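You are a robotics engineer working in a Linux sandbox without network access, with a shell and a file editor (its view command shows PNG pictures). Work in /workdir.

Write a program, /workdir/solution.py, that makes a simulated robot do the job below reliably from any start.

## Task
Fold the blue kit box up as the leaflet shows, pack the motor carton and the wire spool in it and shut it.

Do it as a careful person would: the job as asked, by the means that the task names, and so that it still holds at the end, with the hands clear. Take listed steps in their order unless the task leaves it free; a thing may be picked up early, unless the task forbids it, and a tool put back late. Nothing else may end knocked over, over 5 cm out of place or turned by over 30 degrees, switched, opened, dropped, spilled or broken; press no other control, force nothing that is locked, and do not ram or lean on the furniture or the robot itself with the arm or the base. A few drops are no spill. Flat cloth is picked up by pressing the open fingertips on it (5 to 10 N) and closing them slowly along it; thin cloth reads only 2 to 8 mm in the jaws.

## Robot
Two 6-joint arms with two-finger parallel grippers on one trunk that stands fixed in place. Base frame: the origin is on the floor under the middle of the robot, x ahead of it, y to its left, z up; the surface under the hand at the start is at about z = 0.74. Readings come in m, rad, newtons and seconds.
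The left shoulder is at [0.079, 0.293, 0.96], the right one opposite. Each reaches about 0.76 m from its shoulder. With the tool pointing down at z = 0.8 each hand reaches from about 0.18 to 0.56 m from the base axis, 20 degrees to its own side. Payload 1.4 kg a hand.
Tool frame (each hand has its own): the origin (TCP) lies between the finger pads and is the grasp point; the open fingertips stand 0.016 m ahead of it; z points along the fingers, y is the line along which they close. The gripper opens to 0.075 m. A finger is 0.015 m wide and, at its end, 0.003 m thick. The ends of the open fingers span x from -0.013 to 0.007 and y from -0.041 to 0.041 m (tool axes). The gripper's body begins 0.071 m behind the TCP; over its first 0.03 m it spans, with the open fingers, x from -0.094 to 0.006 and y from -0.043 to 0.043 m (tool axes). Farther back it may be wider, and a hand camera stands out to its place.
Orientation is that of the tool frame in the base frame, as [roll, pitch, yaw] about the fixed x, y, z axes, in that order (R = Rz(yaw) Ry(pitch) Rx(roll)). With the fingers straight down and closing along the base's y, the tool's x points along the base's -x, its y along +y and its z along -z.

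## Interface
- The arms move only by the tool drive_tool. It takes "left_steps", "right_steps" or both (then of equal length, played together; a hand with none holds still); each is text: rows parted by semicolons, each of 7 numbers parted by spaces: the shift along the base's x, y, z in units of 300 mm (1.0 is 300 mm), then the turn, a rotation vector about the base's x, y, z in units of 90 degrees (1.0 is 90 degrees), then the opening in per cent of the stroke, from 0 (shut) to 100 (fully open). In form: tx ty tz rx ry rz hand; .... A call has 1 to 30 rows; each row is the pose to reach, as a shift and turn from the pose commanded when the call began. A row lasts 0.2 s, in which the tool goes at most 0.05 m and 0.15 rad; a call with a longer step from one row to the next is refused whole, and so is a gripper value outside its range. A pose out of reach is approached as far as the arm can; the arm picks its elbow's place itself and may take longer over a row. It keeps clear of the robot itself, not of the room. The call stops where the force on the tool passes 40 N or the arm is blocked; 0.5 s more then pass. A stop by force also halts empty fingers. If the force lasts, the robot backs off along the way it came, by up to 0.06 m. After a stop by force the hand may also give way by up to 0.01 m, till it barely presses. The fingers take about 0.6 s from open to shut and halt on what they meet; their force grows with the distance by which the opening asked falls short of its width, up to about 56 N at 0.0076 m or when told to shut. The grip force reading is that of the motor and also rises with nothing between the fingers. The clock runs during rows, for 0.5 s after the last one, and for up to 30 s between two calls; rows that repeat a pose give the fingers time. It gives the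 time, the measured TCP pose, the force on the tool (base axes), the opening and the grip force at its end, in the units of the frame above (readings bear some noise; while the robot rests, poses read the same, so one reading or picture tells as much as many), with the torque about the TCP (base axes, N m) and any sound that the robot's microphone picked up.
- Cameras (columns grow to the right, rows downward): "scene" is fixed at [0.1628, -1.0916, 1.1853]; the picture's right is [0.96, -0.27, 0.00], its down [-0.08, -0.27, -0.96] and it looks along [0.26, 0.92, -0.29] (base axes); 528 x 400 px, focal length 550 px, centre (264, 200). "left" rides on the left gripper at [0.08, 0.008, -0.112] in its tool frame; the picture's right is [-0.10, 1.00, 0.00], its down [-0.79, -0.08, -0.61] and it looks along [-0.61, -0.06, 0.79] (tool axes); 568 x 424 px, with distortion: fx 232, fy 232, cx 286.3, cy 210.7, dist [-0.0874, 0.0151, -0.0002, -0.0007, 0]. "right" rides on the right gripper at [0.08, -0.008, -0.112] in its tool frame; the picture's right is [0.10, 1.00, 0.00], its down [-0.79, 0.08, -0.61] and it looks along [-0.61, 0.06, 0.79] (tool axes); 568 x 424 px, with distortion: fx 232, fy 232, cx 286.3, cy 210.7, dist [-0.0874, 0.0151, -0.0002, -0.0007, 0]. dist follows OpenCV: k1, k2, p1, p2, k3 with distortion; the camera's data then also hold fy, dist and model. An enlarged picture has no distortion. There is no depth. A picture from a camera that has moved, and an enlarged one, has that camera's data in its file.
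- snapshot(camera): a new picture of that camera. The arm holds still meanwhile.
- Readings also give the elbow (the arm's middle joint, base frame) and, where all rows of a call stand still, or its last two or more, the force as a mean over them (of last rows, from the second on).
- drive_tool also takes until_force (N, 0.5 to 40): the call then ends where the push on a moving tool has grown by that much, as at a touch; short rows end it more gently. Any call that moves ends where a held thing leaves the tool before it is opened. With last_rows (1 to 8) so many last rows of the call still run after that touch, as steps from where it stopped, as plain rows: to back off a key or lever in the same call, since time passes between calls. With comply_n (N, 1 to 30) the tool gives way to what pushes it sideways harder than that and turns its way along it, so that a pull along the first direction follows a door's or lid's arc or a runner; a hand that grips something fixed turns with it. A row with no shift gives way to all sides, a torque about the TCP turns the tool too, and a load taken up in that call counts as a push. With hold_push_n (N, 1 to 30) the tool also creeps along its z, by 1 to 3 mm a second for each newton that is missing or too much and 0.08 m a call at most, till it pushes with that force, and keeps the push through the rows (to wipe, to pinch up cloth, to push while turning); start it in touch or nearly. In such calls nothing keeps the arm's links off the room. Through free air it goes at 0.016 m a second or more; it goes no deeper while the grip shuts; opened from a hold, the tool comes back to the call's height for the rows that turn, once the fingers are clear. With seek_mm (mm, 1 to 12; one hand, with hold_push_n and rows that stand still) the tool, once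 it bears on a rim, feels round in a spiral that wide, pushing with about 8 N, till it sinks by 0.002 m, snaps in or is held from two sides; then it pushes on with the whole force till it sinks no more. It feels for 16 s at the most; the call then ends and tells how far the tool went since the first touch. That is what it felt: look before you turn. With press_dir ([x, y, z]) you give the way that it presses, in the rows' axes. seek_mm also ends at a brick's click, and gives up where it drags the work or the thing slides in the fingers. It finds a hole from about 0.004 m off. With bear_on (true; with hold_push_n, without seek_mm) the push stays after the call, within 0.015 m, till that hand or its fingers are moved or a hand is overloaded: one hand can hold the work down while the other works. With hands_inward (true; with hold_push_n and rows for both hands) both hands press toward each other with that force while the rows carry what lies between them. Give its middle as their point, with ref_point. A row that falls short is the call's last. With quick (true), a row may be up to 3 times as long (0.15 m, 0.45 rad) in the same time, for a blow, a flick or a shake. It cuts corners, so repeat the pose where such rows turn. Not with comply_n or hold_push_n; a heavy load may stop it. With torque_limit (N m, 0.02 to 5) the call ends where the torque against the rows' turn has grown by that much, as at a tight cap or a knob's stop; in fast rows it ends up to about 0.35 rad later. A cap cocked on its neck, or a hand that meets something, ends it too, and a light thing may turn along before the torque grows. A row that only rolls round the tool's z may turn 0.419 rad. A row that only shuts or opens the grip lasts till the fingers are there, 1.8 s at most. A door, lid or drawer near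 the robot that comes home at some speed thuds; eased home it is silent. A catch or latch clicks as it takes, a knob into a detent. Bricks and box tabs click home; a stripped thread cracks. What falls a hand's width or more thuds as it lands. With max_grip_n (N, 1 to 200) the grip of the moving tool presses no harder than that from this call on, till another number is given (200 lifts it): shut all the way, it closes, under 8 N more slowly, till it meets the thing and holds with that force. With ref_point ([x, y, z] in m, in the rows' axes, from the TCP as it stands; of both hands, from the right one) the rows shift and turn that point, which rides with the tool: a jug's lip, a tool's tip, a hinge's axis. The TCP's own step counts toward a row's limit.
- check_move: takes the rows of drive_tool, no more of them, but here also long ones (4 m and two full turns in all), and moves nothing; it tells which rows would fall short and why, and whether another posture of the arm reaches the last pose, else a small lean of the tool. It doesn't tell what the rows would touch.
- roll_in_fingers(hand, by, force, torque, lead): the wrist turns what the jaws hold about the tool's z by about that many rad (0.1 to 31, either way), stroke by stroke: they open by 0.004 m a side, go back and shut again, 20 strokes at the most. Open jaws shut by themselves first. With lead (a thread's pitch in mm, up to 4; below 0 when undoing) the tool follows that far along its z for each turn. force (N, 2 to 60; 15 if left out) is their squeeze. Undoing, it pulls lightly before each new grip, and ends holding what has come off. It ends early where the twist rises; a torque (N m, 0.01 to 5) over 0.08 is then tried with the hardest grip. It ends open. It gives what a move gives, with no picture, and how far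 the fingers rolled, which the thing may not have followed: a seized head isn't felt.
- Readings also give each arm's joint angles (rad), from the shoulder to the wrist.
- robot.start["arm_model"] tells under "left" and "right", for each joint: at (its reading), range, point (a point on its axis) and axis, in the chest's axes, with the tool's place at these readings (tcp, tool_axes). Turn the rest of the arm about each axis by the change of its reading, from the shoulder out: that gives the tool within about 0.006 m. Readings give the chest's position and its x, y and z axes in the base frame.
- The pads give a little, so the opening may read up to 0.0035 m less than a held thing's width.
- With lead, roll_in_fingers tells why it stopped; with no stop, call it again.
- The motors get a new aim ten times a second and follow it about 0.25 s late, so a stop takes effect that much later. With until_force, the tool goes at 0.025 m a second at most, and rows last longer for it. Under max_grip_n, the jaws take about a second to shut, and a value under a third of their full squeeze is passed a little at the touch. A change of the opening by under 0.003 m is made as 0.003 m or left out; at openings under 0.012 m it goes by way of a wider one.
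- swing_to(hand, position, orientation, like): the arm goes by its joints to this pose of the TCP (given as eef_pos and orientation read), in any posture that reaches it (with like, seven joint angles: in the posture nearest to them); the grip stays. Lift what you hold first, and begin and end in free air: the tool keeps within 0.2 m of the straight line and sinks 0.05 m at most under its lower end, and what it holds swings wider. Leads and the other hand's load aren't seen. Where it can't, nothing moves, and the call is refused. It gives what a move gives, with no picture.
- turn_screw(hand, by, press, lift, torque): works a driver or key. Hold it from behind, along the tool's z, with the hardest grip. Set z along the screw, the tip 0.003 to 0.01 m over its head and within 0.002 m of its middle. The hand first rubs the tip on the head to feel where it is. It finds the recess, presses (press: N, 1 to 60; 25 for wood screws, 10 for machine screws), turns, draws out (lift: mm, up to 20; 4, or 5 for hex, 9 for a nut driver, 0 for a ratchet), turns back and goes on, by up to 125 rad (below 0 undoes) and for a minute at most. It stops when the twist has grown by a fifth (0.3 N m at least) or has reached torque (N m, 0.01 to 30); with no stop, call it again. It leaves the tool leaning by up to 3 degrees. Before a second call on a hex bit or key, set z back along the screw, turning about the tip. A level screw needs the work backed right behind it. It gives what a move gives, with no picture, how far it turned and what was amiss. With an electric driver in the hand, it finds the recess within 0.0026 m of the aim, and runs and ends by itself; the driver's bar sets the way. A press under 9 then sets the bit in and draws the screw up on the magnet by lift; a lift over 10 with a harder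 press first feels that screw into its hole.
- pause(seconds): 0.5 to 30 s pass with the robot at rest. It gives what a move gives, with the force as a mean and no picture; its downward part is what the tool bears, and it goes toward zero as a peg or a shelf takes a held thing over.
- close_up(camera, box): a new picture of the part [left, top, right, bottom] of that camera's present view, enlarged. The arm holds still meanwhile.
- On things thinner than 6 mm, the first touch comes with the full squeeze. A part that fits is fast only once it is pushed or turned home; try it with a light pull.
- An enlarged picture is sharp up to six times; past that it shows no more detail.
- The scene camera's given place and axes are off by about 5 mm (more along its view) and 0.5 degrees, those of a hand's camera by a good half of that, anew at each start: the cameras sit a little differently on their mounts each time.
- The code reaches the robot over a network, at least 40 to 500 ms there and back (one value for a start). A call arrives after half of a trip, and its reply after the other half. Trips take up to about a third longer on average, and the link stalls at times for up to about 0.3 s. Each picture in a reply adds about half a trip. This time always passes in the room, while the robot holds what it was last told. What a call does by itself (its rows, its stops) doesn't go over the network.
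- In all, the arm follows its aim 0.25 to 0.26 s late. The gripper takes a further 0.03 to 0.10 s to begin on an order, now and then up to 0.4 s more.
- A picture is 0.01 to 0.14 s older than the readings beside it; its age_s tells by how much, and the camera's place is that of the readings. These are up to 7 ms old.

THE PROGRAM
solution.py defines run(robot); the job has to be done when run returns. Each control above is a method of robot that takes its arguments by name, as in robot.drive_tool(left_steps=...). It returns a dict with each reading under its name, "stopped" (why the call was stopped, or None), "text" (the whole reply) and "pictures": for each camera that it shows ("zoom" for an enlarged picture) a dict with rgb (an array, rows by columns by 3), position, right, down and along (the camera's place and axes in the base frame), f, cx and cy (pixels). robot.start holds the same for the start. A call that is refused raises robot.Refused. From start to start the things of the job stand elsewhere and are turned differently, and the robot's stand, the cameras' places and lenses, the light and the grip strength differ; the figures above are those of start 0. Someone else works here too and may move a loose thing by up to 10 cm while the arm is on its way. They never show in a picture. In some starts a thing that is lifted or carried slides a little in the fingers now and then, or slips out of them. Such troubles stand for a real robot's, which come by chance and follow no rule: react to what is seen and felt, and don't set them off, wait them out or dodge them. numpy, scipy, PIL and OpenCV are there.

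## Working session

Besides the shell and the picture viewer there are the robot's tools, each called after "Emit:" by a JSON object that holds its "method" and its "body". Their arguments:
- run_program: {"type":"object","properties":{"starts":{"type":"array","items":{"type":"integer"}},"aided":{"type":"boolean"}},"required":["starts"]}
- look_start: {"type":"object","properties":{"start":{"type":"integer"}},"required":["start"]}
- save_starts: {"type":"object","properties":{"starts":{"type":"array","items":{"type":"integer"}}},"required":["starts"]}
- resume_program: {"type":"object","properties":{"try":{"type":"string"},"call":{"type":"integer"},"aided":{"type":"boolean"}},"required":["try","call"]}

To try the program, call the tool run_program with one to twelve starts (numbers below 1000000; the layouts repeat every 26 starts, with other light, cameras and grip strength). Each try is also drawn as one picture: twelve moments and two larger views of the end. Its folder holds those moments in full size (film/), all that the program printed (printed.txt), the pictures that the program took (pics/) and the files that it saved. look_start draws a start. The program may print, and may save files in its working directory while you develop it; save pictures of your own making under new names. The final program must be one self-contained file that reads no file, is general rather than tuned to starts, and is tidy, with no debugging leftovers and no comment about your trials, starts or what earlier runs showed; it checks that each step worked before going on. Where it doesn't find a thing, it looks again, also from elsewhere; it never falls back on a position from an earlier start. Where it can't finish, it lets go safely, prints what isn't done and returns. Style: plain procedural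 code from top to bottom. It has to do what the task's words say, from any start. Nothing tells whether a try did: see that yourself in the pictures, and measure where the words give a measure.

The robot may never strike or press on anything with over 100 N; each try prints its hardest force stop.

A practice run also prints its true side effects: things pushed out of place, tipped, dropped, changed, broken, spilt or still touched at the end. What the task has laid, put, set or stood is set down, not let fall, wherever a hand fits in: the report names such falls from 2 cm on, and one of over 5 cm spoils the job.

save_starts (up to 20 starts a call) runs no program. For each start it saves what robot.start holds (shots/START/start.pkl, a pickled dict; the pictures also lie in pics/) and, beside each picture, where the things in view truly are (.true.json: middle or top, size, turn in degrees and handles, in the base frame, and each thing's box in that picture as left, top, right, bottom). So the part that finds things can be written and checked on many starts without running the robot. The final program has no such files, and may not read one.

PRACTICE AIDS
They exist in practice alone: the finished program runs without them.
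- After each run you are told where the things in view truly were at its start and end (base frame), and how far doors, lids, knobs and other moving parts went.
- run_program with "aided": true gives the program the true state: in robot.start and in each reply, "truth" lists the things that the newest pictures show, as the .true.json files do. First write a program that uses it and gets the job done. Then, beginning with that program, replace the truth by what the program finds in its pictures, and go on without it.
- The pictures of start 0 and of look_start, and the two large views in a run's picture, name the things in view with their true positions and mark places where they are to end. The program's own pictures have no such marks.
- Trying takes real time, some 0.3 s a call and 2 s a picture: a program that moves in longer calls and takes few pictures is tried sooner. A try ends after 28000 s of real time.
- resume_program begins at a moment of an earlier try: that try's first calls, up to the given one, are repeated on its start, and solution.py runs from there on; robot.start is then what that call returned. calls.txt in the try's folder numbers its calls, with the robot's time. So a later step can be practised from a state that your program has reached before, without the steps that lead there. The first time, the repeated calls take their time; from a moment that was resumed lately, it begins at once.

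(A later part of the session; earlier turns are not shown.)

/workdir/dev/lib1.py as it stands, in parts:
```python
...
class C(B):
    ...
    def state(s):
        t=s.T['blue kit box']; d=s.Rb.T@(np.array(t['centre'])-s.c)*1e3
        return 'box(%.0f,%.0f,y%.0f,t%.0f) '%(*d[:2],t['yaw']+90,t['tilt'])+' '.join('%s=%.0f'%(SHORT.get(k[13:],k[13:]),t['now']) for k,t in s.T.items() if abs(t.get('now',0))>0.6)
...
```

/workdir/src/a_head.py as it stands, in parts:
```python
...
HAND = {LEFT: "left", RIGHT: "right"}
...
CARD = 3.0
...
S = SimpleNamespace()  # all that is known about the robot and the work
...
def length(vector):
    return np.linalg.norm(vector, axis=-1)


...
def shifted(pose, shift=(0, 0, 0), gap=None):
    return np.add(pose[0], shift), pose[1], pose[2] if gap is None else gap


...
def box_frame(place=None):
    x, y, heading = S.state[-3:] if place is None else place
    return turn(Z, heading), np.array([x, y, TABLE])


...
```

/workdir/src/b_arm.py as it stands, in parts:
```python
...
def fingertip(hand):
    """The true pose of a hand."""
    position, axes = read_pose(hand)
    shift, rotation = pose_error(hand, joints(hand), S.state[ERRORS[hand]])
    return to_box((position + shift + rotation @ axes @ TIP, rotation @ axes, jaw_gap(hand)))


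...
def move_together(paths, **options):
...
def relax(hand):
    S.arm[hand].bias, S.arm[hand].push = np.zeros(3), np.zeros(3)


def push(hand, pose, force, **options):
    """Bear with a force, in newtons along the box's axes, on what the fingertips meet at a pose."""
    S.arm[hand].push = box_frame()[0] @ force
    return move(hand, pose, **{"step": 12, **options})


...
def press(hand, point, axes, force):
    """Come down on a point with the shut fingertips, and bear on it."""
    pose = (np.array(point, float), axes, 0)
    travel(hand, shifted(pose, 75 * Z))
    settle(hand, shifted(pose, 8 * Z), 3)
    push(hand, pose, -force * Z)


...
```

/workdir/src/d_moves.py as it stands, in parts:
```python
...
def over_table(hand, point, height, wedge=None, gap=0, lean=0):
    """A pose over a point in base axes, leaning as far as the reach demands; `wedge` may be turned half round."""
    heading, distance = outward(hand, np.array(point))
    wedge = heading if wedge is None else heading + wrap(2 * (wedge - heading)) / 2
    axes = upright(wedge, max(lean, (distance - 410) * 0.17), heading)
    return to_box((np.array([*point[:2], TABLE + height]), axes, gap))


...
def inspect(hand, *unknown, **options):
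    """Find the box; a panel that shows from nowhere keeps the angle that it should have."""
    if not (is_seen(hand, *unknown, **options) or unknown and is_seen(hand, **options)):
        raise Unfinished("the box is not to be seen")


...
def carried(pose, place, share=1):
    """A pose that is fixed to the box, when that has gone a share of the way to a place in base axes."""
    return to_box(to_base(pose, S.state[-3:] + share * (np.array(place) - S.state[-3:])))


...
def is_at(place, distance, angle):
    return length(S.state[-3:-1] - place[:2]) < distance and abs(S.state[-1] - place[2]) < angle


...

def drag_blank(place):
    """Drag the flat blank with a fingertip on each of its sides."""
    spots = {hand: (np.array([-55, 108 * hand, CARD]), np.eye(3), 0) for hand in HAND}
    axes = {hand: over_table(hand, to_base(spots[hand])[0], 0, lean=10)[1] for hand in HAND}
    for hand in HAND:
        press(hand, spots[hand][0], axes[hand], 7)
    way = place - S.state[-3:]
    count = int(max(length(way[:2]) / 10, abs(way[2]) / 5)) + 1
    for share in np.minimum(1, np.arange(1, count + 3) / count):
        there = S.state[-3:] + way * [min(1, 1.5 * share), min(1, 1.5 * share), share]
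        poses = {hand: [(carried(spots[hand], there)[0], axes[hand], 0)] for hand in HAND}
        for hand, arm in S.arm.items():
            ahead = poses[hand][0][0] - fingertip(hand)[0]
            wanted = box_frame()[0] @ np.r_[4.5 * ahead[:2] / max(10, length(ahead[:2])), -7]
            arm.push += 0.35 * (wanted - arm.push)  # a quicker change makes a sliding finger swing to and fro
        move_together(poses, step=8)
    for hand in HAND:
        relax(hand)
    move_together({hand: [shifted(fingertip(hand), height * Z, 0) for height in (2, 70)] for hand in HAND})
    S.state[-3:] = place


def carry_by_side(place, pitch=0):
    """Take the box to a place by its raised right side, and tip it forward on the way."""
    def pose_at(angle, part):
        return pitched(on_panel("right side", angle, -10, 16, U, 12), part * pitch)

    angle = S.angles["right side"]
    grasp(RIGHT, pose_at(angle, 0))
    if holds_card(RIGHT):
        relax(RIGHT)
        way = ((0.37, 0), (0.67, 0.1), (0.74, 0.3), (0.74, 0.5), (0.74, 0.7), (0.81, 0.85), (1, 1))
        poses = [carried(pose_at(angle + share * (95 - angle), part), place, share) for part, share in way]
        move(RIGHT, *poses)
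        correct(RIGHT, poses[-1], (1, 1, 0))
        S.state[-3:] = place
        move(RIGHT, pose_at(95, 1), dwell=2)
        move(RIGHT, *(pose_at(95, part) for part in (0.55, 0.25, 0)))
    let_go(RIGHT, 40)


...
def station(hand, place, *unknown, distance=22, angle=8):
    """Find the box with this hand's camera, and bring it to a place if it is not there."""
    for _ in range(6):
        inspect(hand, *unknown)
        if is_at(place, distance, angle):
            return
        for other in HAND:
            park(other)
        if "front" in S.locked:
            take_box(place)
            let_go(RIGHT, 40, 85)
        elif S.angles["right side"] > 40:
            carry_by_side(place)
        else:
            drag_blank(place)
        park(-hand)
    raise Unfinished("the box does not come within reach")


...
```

```bash
cd /workdir; sed -n 200,600p src/e_steps.py; diff -r dev/src_v2 src
```

```text
         shifted(pose_at(22, 80), (-4, 0, -10)))
    withdraw(LEFT)
    move(RIGHT, *(shifted(pose_at(front, inner), -14 * Z) for front, inner in ((10, 115), (4, 145))), dwell=3)
    move(RIGHT, pose_at(22, 105), pose_at(35, 72))
    let_go(RIGHT)
    S.angles.update(front=35, top=2, inner=65)
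    inspect(RIGHT, "front", "inner")
    return S.angles["front"] > 28 and S.angles["top"] + S.angles["inner"] > 50


def straddle(u, z, lean, gap):
    """The open right hand astride the front wall, given by the tip of the finger that stays outside."""
    axes = upright(-90, lean, 0)
    return np.array([u, -39, z]) + gap / 2 * axes[:, 1], axes, gap


def touch_ridge():
    """Feel for the narrow ridge of the rolled wall with the left fingertip; gives the pose that rests on it."""
    for u in (-71, -76, -66):
        ridge = np.array([u, 70, 50]), upright(160, 28, -115), 0
        relax(LEFT)
        move(LEFT, shifted(fingertip(LEFT), max(0, 62 - fingertip(LEFT)[0][2]) * Z, 0))
        settle(LEFT, shifted(ridge, 6 * Z), 1.5)
        push(LEFT, ridge, -4 * Z)
        if length(fingertip(LEFT)[0] - ridge[0]) < 5:
            return ridge
    return None


def press_tabs_home():
    """Bear on the ridge while the right jaws open and shut on the wall, which sweeps the tabs over their slots."""
    beside = np.array([10, 120, 120]), upright(-150, 35, -125), 0
    above = np.array([-58, 90, 85]), upright(160, 28, -115), 0
    move(LEFT, beside)
    look(LEFT, tipped=1)
    travel(LEFT, above)
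    ridge, grip = touch_ridge(), shifted(fingertip(RIGHT), gap=0)
    if ridge and push(LEFT, ridge, -14 * Z):
        for force in (23, 24, 26, 27):
            push(RIGHT, shifted(grip, gap=13), -Z, dwell=0.6)
            if S.clicks or not push(LEFT, ridge, -force * Z, dwell=1.4) or fingertip(LEFT)[0][2] < 30:
                break
            set_jaws(RIGHT, 0, 1.6, max_grip_n=7)
            if S.clicks or not push(RIGHT, grip, -9 * Z, dwell=1) or S.clicks:
                break
        push(RIGHT, grip, -2 * Z, dwell=1, max_grip_n=7)
    relax(LEFT)
    move(LEFT, shifted(fingertip(LEFT), gap=0), shifted(above, (-10, -15, -20)), above, step=20)
    travel(LEFT, beside)


def lock_front_wall():
    """Curl the wall over the ears between the open jaws, then press its top down until the tabs click home."""
    lift = [straddle(u, z, 46, 43) for u, z in ((-160, 90), (-155, 31), (-110, 31), (-92, 29))]
    curl = [straddle(-78, *row) for row in ((27, 46, 43), (24, 42, 43), (19, 37, 42), (15, 32, 39), (14, 27, 34),
                                            (14, 22, 29), (14, 17, 24), (14, 7, 17), (14, 0, 12))]
    station(LEFT, CROSSWISE)
    if not hold_down(LEFT, (55, 0, CARD), upright(-80, 45, -165)):
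        return False
    travel(RIGHT, lift[0])
    settle(RIGHT, lift[1], 3)
    move(RIGHT, *lift[2:], step=15)
    for pose in curl:
        push(RIGHT, pose, (4, 0, -3))
        if correct(RIGHT, pose, (0, 0.5, 1), 0.7) > 3:
            move(RIGHT, pose)
    set_jaws(RIGHT, 0, 1)
    together = holds_wall()
    relax(RIGHT)
    push(RIGHT, shifted(fingertip(RIGHT), gap=0), -3 * Z)
    note_slide(fingertip(RIGHT)[0][0] - WALL_GRIP[0][0])
    rolled = {"front": 90, "top": 57, "inner": 121, "left side": 90, "right side": 90,
              "left front ear": 90, "right front ear": 90}
    unrolled = {**S.angles, "front": 55, "top": 30 if together else 2, "inner": 70}
    S.angles, S.locked = {**S.angles, **rolled}, {"base", *rolled}
    rise(LEFT)
    for _ in range(3):
        if together and not S.clicks:
            press_tabs_home()
    if not S.clicks:
        relax(RIGHT)
        move(RIGHT, *curl[::-1], *lift[::-1], step=8, max_grip_n=200)
        S.angles, S.locked = unrolled, {"base"}
        return False
    park(LEFT)
    let_go(RIGHT, 40, 85)
    S.angles.update(top=84, inner=95)
    return True


def fold_back_ear(side):
    """Fold a back ear in, and then push its side outward, where the lid's wing will pass it.

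    The finger that holds the box by its front wall also seats that wall's tabs fully.
    """
    name = HAND[side] + " back ear"
    park(LEFT)
    station(RIGHT, CROSSWISE, name)
    if not hold_down(RIGHT, (-62, 10, 44), upright(-90, 50, 0), 22):
        return False
    if not roll_flap(LEFT, name, 106.5 * side, 36 if side == LEFT else 41, -side * V, 20 * (side == LEFT), 162,
                     flip=side == RIGHT, parting_push=4 * side * V):
        return False
    inspect(LEFT, name)
    rise(RIGHT, 100)
    return S.angles[name] > 78


def behind_lid(angle, radius):
    """The left fingertip on the outside of the lid, where that and the back wall stand in one plane."""
    point = np.array([76.5 + radius * cos(angle) + 7 * sin(angle), 10, 1.5 + radius * sin(angle) - 7 * cos(angle)])
    return point, upright(-90, 90 - min(angle + 27, 60), 180), 0


def reach_under_lid():
    pose = behind_lid(9, 172)
    travel(LEFT, shifted(pose, (95, 0, 130)))
    move(LEFT, shifted(pose, (80, 0, 12)), shifted(pose, (50, 0, 3)), pose)


def hold_box():
    """Have the right hand hold the box where the left one reaches the lid."""
    if holds_wall():
        return True
    park(LEFT)
    inspect(RIGHT)
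    return take_box(LID_TO_LEFT_ARM)


def inspect_lid(*unknown, aim=(100, 0, 90)):
    """Find the lid's panels while the right hand keeps the box in place."""
    inspect(LEFT, *unknown, aim=aim, moved=4)


def raise_back_wall():
    """Tip the box forward, so that a finger gets under the lid, and push lid and back wall upright."""
    if not hold_box():
        return False
    inspect(LEFT, "back", aim=(80, 0, 40))
    move(RIGHT, pitched(WALL_GRIP, 16))
    reach_under_lid()
    move(RIGHT, shifted(WALL_GRIP, -14 * Z))
    arc = ((25, 180), (45, 190), (70, 190), (85, 170), (92, 140), (98, 120), (106, 110))
    move(LEFT, *(behind_lid(*pair) for pair in arc), step=20, dwell=4)
    move(LEFT, *(behind_lid(*pair) for pair in ((90, 150), (70, 200), (60, 260))))
    S.angles.update(back=42, lid=7)
    inspect_lid("back")
    return S.angles["back"] > 28


def fold_wing(side):
    name = HAND[side] + " wing"
    if not holds_wall() and hold_box():
        inspect(LEFT, "back", name, aim=(100, 0, 90))
    if not holds_wall() or not roll_flap(LEFT, name, 228, 28, -U, 15 * (side == LEFT), 166):
        return False
    inspect_lid(name)
    return S.angles[name] > 80


def fold_lid_flap():
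    """Bring the lid down by its flap, fold that over against the table, and raise the lid again."""
    def pose_at(back, flap, lid=0):
        return on_panel("flap", flap, 25, 16, -V, 15, others={"back": back, "lid": lid})

    if not holds_wall() and hold_box():
        inspect(LEFT, "back", "flap", aim=(100, 0, 90))
    back, flap = S.angles["back"], S.angles["flap"]
    grasp(LEFT, pose_at(back, flap, S.angles["lid"]))
    if not holds_card(LEFT):
        return False
    relax(LEFT)
    move(LEFT, *(pose_at(back * (1 - share), flap + share * (80 - flap)) for share in (0.25, 0.5, 0.75, 1)))
    move(LEFT, *(shifted(pose_at(0, angle), -5 * Z) for angle in steps(80, 122)), dwell=4)
    move(LEFT, pose_at(0, 105), pose_at(5, 85), pose_at(20, 76), pose_at(48, 70), dwell=3)
    move(LEFT, pose_at(26, 72))
    let_go(LEFT)
    S.angles.update(back=20, lid=6, flap=69)
    inspect_lid("back", "flap", aim=(100, 0, 60))
    return S.angles["flap"] > 55


def release_box():
    park(LEFT)
    if holds_wall():
        let_go(RIGHT, 40, 85)
    station(RIGHT, LID_AWAY, distance=18, angle=6)
    return True


def pack(name):
    """Carry an item close over the table, lift it over the wall and set it down in the box."""
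    def over(point, height):
        return over_table(hand, box_frame()[1] + box_frame()[0] @ point, height, S.state[-1] - 90)

    hand = ITEMS[name].hand
    spot, outside = ((10, 35, 0), (0, 150, 0)) if hand == LEFT else ((-5, -38, 0), (-135, -38, 0))
    park(-hand)
    station(hand, LID_AWAY, distance=30, angle=10)
    if not pick(name):
        return False
    here = fingertip(hand)[0] * [1, 1, 0]
    way = [over(here, 80)] if length(here) < 160 else [over(outside, 19), over(outside, 80)]
    put(name, *way, over(spot, 80), over(spot, 5))
    inspect(hand)
    travel(hand, shifted(backed(over(spot, 0), 150), gap=STROKE))
    place = find_item(hand, name, to_base(over(spot, 0))[0], 24, CARD)
    park(hand)
    return place is not None


def on_lid(angle, clear=1.5):
    """The open left hand with one fingertip on the lid; once that is low, the other one stops the back wall."""
    point = np.array([76.5 - 65 * sin(angle) + clear * cos(angle), 10, 45 + 65 * cos(angle) + clear * sin(angle)])
    lean = np.degrees(np.arccos((78 - point[0]) / STROKE)) if angle > 60 and clear < 2 else 30
    return point + STROKE / 2 * np.array([cos(lean), 0, -sin(lean)]), upright(-90, lean, 180), STROKE


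def behind_wall(u, lean):
    """The open left hand with its lower fingertip level with the middle of the back wall."""
    return np.array([u, 10, 27]) + STROKE / 2 * np.array([-cos(lean), 0, sin(lean)]), upright(-90, lean, 180), STROKE


def on_corner(angle, flap):
    """The open right hand with one fingertip on the lid and the other one on the lid's flap."""
    places = fold({**S.angles, "back": 87, "lid": angle + 3, "flap": flap})
    upper, lower = (places[name][0] @ [u, 10, -CARD / 2] + places[name][1] for name, u in (("lid", 239), ("flap", 287)))
    return (upper + lower) / 2, upright(-90, (2 * angle + flap) / 2 - 90, 0), length(upper - lower)


def lid_angle():
    """How far the lid is down, going by the left fingertip on it."""
    middle, axes, gap = fingertip(LEFT)
    u, _, z = min(middle + gap / 2 * axes[:, 1], middle - gap / 2 * axes[:, 1], key=lambda point: point[0])
    return np.degrees(np.arctan2(76.5 - u, z - 46))


def tuck_flap():
    """Bend the flap inward between the right jaws, and lower the lid until the flap is behind the front wall."""
    corner = on_corner(64, min(70, S.angles["flap"] + 10))
    settle(RIGHT, backed(corner, 20), 3)
    move(RIGHT, corner, on_corner(66, 90), step=8)
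    for angle in (68, 72, 76, 80):
        settle(RIGHT, on_corner(angle, 112), 2.5, step=6)
    settle(LEFT, on_lid(80), 2, (1, 0, 1), step=6)
    tucked = lid_angle() > 77
    relax(RIGHT)
    move(RIGHT, backed(fingertip(RIGHT), 15), backed(fingertip(RIGHT), 80), step=10)
    return tucked


def push_lid_over():
    """Bring the back wall upright and the lid two thirds of the way down, with the left hand."""
    if S.angles["lid"] < 20:
        reach_under_lid()
        move(LEFT, *(behind_lid(*pair) for pair in ((30, 172), (50, 172), (70, 170), (85, 150), (92, 130))), step=20)
        move(LEFT, *(shifted(on_lid(angle, 5), -angle / 6 * U) for angle in (10, 25, 40, 55, 65)), step=15)
    else:
        # A lid that is creased already would fold too early and set its wings on the back ears.
        travel(LEFT, shifted(behind_wall(170, 66), 110 * Z))
        move(LEFT, *(behind_wall(*pair) for pair in ((170, 66), (72, 66), (72, 38))), step=15)


def lid_is_down():
    S.angles.update(back=87, lid=94, flap=85)
    seen = is_seen(RIGHT, "lid", aim=(-15, -45, 25))
    return seen and S.angles["back"] > 78 and S.angles["back"] + S.angles["lid"] > 174


def flap_is_outside():
    """Whether anything blue shows beyond the front wall, seen from above the box."""
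    travel(RIGHT, (np.array([-80, 40, 130]), upright(-100, 20, -40), 0))
    picture = take_picture(RIGHT)
    rotation, shift = box_in_camera(RIGHT, picture, S.state)
    points = np.array([(-88, v, 46) for v in range(-50, 51, 10)])
    return np.median(sample(picture["share"], project(picture, points @ rotation.T + shift)[None])) > 0.2


def spring_lid_open():
    """Lift the lid by a flap that has stayed outside."""
    way = [(np.array([u, 10, z]), upright(-90, 55, 0), 0)
           for u, z in ((-140, 90), (-115, 30), (-83, 25), (-83, 52), (-70, 80), (-120, 130))]
    travel(RIGHT, way[0])
    move(RIGHT, *way[1:], step=10)


def shut_lid():
    """Push the lid over with the left hand, while the right one stops the box and then tucks the flap in."""
    park(LEFT)
    station(RIGHT, LID_TO_LEFT_ARM, "back", distance=18, angle=6)
    stop = np.array([-85, 10, 6]), upright(-90, 25, 0), 0
    travel(RIGHT, shifted(stop, (-15, 0, 80)))
    move(RIGHT, shifted(stop, (-8, 0, 8)))
    settle(RIGHT, stop)
    if fingertip(RIGHT)[0][2] > 13:
        return False
    push_lid_over()
    note_slide(fingertip(RIGHT)[0][0] + 81)
    wings_in = lid_angle() > 54
    if wings_in:
        settle(LEFT, on_lid(64), 2, (1, 0, 1), 30, step=8)
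        note_slide(fingertip(RIGHT)[0][0] + 81)
    relax(RIGHT)
    move(RIGHT, shifted(stop, (-15, 0, 14)), (np.array([-120, 10, 115]), upright(-90, 45, 0), 0))
    if wings_in and tuck_flap():
        push(LEFT, on_lid(88), (-1, 0, -3), step=4)
        relax(LEFT)
        push(LEFT, on_lid(92), (-2, 0, -8), dwell=5)
    sprung = {"back": 50, "lid": 0.55 * lid_angle(), "flap": S.angles["flap"]}
    relax(LEFT)
    move(LEFT, *(on_lid(angle, 8) for angle in steps(lid_angle(), 10, 15)),
         *(behind_lid(*pair) for pair in ((92, 130), (70, 170), (60, 260))))
    park(LEFT)
    if wings_in and lid_is_down():
        if not flap_is_outside():
            park(RIGHT)
            return True
        spring_lid_open()
        sprung["flap"] = 38
    S.angles.update(sprung)
    inspect(RIGHT, "back", "lid")
    return False


STEPS = [
    ("find the blank", find_blank),
    ("move the carton out of the way", lambda: set_aside("carton")),
    ("move the spool out of the way", lambda: set_aside("spool")),
    ("lay the blank straight", lay_straight),
    ("calibrate the hands", calibrate),
    ("fold the right side up", fold_right_side),
    ("fold the left side up", fold_left_side),
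    ("square the right side", lambda: square_side(RIGHT)),
    ("square the left side", lambda: square_side(LEFT)),
    ("fold the left front ear in", lambda: fold_front_ear(LEFT)),
    ("fold the right front ear in", lambda: fold_front_ear(RIGHT)),
    ("turn the box", turn_crosswise),
    ("fold the front wall up", crease_front_wall),
    ("roll the front wall over and lock it", lock_front_wall),
    ("fold the left back ear in", lambda: fold_back_ear(LEFT)),
    ("fold the right back ear in", lambda: fold_back_ear(RIGHT)),
    ("fold the back wall up", raise_back_wall),
    ("fold the left wing", lambda: fold_wing(LEFT)),
    ("fold the right wing", lambda: fold_wing(RIGHT)),
    ("fold the lid's flap", fold_lid_flap),
    ("turn the box for packing", release_box),
    ("pack the carton", lambda: pack("carton")),
    ("pack the spool", lambda: pack("spool")),
    ("shut the lid", shut_lid),
]


def clear_hands():
    """Let go of whatever is held, and take both hands off the work."""
    for hand in HAND:
        if jaw_gap(hand) > 1 and S.arm[hand].command[2] == 0:
            let_go(hand, min(STROKE, jaw_gap(hand) + 25))
        withdraw(hand)


def attempt(step):
    for _ in range(3):
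        if step():
            return True
        clear_hands()
    return False


def run(robot):
    begin(robot)
    for number, (_, step) in enumerate(STEPS):
        try:
            done = attempt(step)
        except (Unfinished, robot.Refused) as reason:
            print(f"Stopped: {reason}")
            with suppress(robot.Refused):
                clear_hands()
            done = False
        if not done:
            print("Not done: " + "; ".join(text for text, _ in STEPS[number:]))
            return
    print("The box is folded, packed and shut.")
diff -r dev/src_v2/b_arm.py src/b_arm.py
54c54
<     S.locked, S.items, S.clicks = {"base"}, {}, 0
---
>     S.locked, S.items, S.clicks, S.tilt = {"base"}, {}, 0, 0.0
167a168
>             arm.adrift |= bool(S.reply["stopped"]) or "out of reach" in S.reply["text"]
169d169
<             arm.adrift |= bool(S.reply["stopped"]) or short
237,238c237,238
<     if arm.adrift:
<         # After a stop the commanded pose is known only roughly; this sets it anew.
---
>     if arm.adrift or length(read_pose(hand)[0] - arm.command[0]) > 8:
>         # After a call that was cut short, the commanded pose is known only roughly; this sets it anew.
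diff -r dev/src_v2/c_see.py src/c_see.py
257c257
<         S.state, S.covariance, S.angles = fit.state, fit.covariance, fit.angles
---
>         S.state, S.covariance, S.angles, S.tilt = fit.state, fit.covariance, fit.angles, -np.degrees(fit.change[3])
diff -r dev/src_v2/d_moves.py src/d_moves.py
142c142,143
<             arm.push = box_frame()[0] @ np.r_[4.5 * ahead[:2] / max(10, length(ahead[:2])), -7]
---
>             wanted = box_frame()[0] @ np.r_[4.5 * ahead[:2] / max(10, length(ahead[:2])), -7]
>             arm.push += 0.35 * (wanted - arm.push)  # a quicker change makes a sliding finger swing to and fro
diff -r dev/src_v2/e_steps.py src/e_steps.py
43c43
<     views = ((0, 15, -45), (55, 25, -20), (10, 45, -90), (-60, 45, -130), (-140, 30, -45), (-100, 20, -90),
---
>     views = ((0, 15, -45), (55, 25, -20), (10, 45, -90), (-60, 45, -110), (-140, 30, -45), (-100, 20, -90),
68a69
>     return S.tilt > 1.2
86c87,89
<     if not hold_down(LEFT, (-10, 109, CARD), force=14):
---
>     if not hold_down(LEFT, (-10, 104, CARD), force=14):
>         return False
>     if S.angles["right side"] < 10 and not any(lever_blank() for _ in range(4)):
88,89d90
<     if S.angles["right side"] < 10:
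<         lever_blank()
```

```bash
cd /workdir; python - <<'EOF'
import re
p='src/d_moves.py'
s=open(p).read()
a=s.index('def drag_blank'); b=s.index('def carry_by_side')
new='''def drag_blank(place):
    """Drag the flat blank with a fingertip on each of its sides; a finger that trails behind pulls ever harder."""
    spots = {}
    for hand in HAND:
        point = np.array([-55, 108 * hand, CARD])
        axes = over_table(hand, box_frame()[1] + box_frame()[0] @ point, 0, lean=10)[1]
        press(hand, point, axes, 7)
        spots[hand] = np.r_[fingertip(hand)[0][:2], CARD], axes, 0
    way = place - S.state[-3:]
    count = int(max(length(way[:2]) / 10, abs(way[2]) / 5)) + 1
    for share in np.minimum(1, np.arange(1, count + 7) / count):
        there = S.state[-3:] + way * [min(1, 1.5 * share), min(1, 1.5 * share), share]
        points = {hand: carried(spots[hand], there)[0] for hand in HAND}
        move_together({hand: [(points[hand], *spots[hand][1:])] for hand in HAND}, step=8)
        lags = {hand: (box_frame()[0] @ (points[hand] - fingertip(hand)[0]))[:2] for hand in HAND}
        if share == 1 and max(length(lag) for lag in lags.values()) < 5:
            break
        for hand, arm in S.arm.items():
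            pull = arm.push[:2] + 0.18 * lags[hand]
            arm.push[:2] = pull * 6.5 / max(6.5, length(pull))
    for hand in HAND:
        relax(hand)
    move_together({hand: [shifted(fingertip(hand), height * Z, 0) for height in (2, 70)] for hand in HAND})
    S.state[-3:] = place


'''
s=s[:a]+new+s[b:]
s=s.replace('''    for _ in range(6):
        inspect(hand, *unknown)
        if is_at(place, distance, angle):
            return''','''    for slack in (1, 1, 1, 1.2, 1.4, 1.6):
        inspect(hand, *unknown)
        if is_at(place, slack * distance, slack * angle):
            return''')
open(p,'w').write(s)
EOF
grep -n "def carried" -A4 src/d_moves.py; grep -n "def to_base" -B2 -A16 src/a_head.py; cat dev/b.sh; cat dev/s5.sh; sh dev/b.sh 6 3
```

```text
111:def carried(pose, place, share=1):
112-    """A pose that is fixed to the box, when that has gone a share of the way to a place in base axes."""
113-    return to_box(to_base(pose, S.state[-3:] + share * (np.array(place) - S.state[-3:])))
114-
115-
94-
95-
96:def to_base(pose, place=None):
97-    rotation, origin = box_frame(place)
98-    return origin + rotation @ pose[0], rotation @ pose[1], pose[2]
99-
100-
101-def to_box(pose):
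102-    rotation, origin = box_frame()
103-    return rotation.T @ (pose[0] - origin), rotation.T @ pose[1], pose[2]
104-
105-
106-# ---------------------------------------------------------------- the blank
107-
108-def make_panels():
109-    """Every panel with its parent, a point on its crease, the direction away from that, and its flat outline."""
110-    def mirrored(points):
111-        return [(u, -v) for u, v in points[::-1]]
112-
# usage: b.sh STOP TRIES [run stage] [extra.py]   builds the dev program;  b.sh final builds the final one
cd /workdir
python - "$@" <<'P'
import sys,glob,pickle
src="\n\n".join(open(f).read() for f in sorted(glob.glob('src/[a-y]_*.py')))
a=sys.argv[1:]
if a[0]!='final':
    extra=''
    if a[-1].endswith('.py'): extra=open(a.pop()).read()
    res=(a[2],int(a[3])) if len(a)>2 else None
    src+="\nSTOP=%d; TRIES=%d; RESUME=%r\n"%(int(a[0]),int(a[1]),res)+open('dev/harness.py').read()+"\n"+extra
    if res and res[1]<=40:
        for r0 in res[0].split(','):
            for f in sorted(glob.glob('runs/%s/stage%02d.pkl'%(r0 if '_' in r0 else r0+'_start*',res[1]))): print(f.split('/')[1],'call',pickle.load(open(f,'rb'))[2])
else:
    src=src.replace("    S.match = max(matches)\n","")
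compile(src,'s','exec'); open('solution.py','w').write(src)
P
for d in /workdir/runs/$1_*; do [ -f $d/log.txt ] || continue; s=$(sed -n '/#### stage 5 /,/#### stage 6 /p' $d/log.txt | sed 's/  */ /g'); a=$(echo "$s" | grep LOOK | tail -1 | grep -o 'sL [-0-9/]*'); b=$(echo "$s" | grep ' l -10 10[0-9] 3 ' | cut -d'>' -f2 | cut -d' ' -f2-6| tr '\n' '/'); c=$(echo "$s" | grep ' r -20 -112 52' | grep -o 'box.*'| tr '\n' '/'); e=$(echo "$s" | grep ' r 5 -55 123' | grep -o 'box.*'| tr '\n' '/'); f=$(sed -n '/#### stage 6 /,/#### stage 7 /p' $d/log.txt | grep ' l 5 91 25' | sed 's/  */ /g' | cut -d'>' -f2 | grep -o 'F[-0-9,]*' | tr '\n' ' '); echo "$(basename $d) $a | $b | $c | $e | $f"; done | cut -c1-220
```

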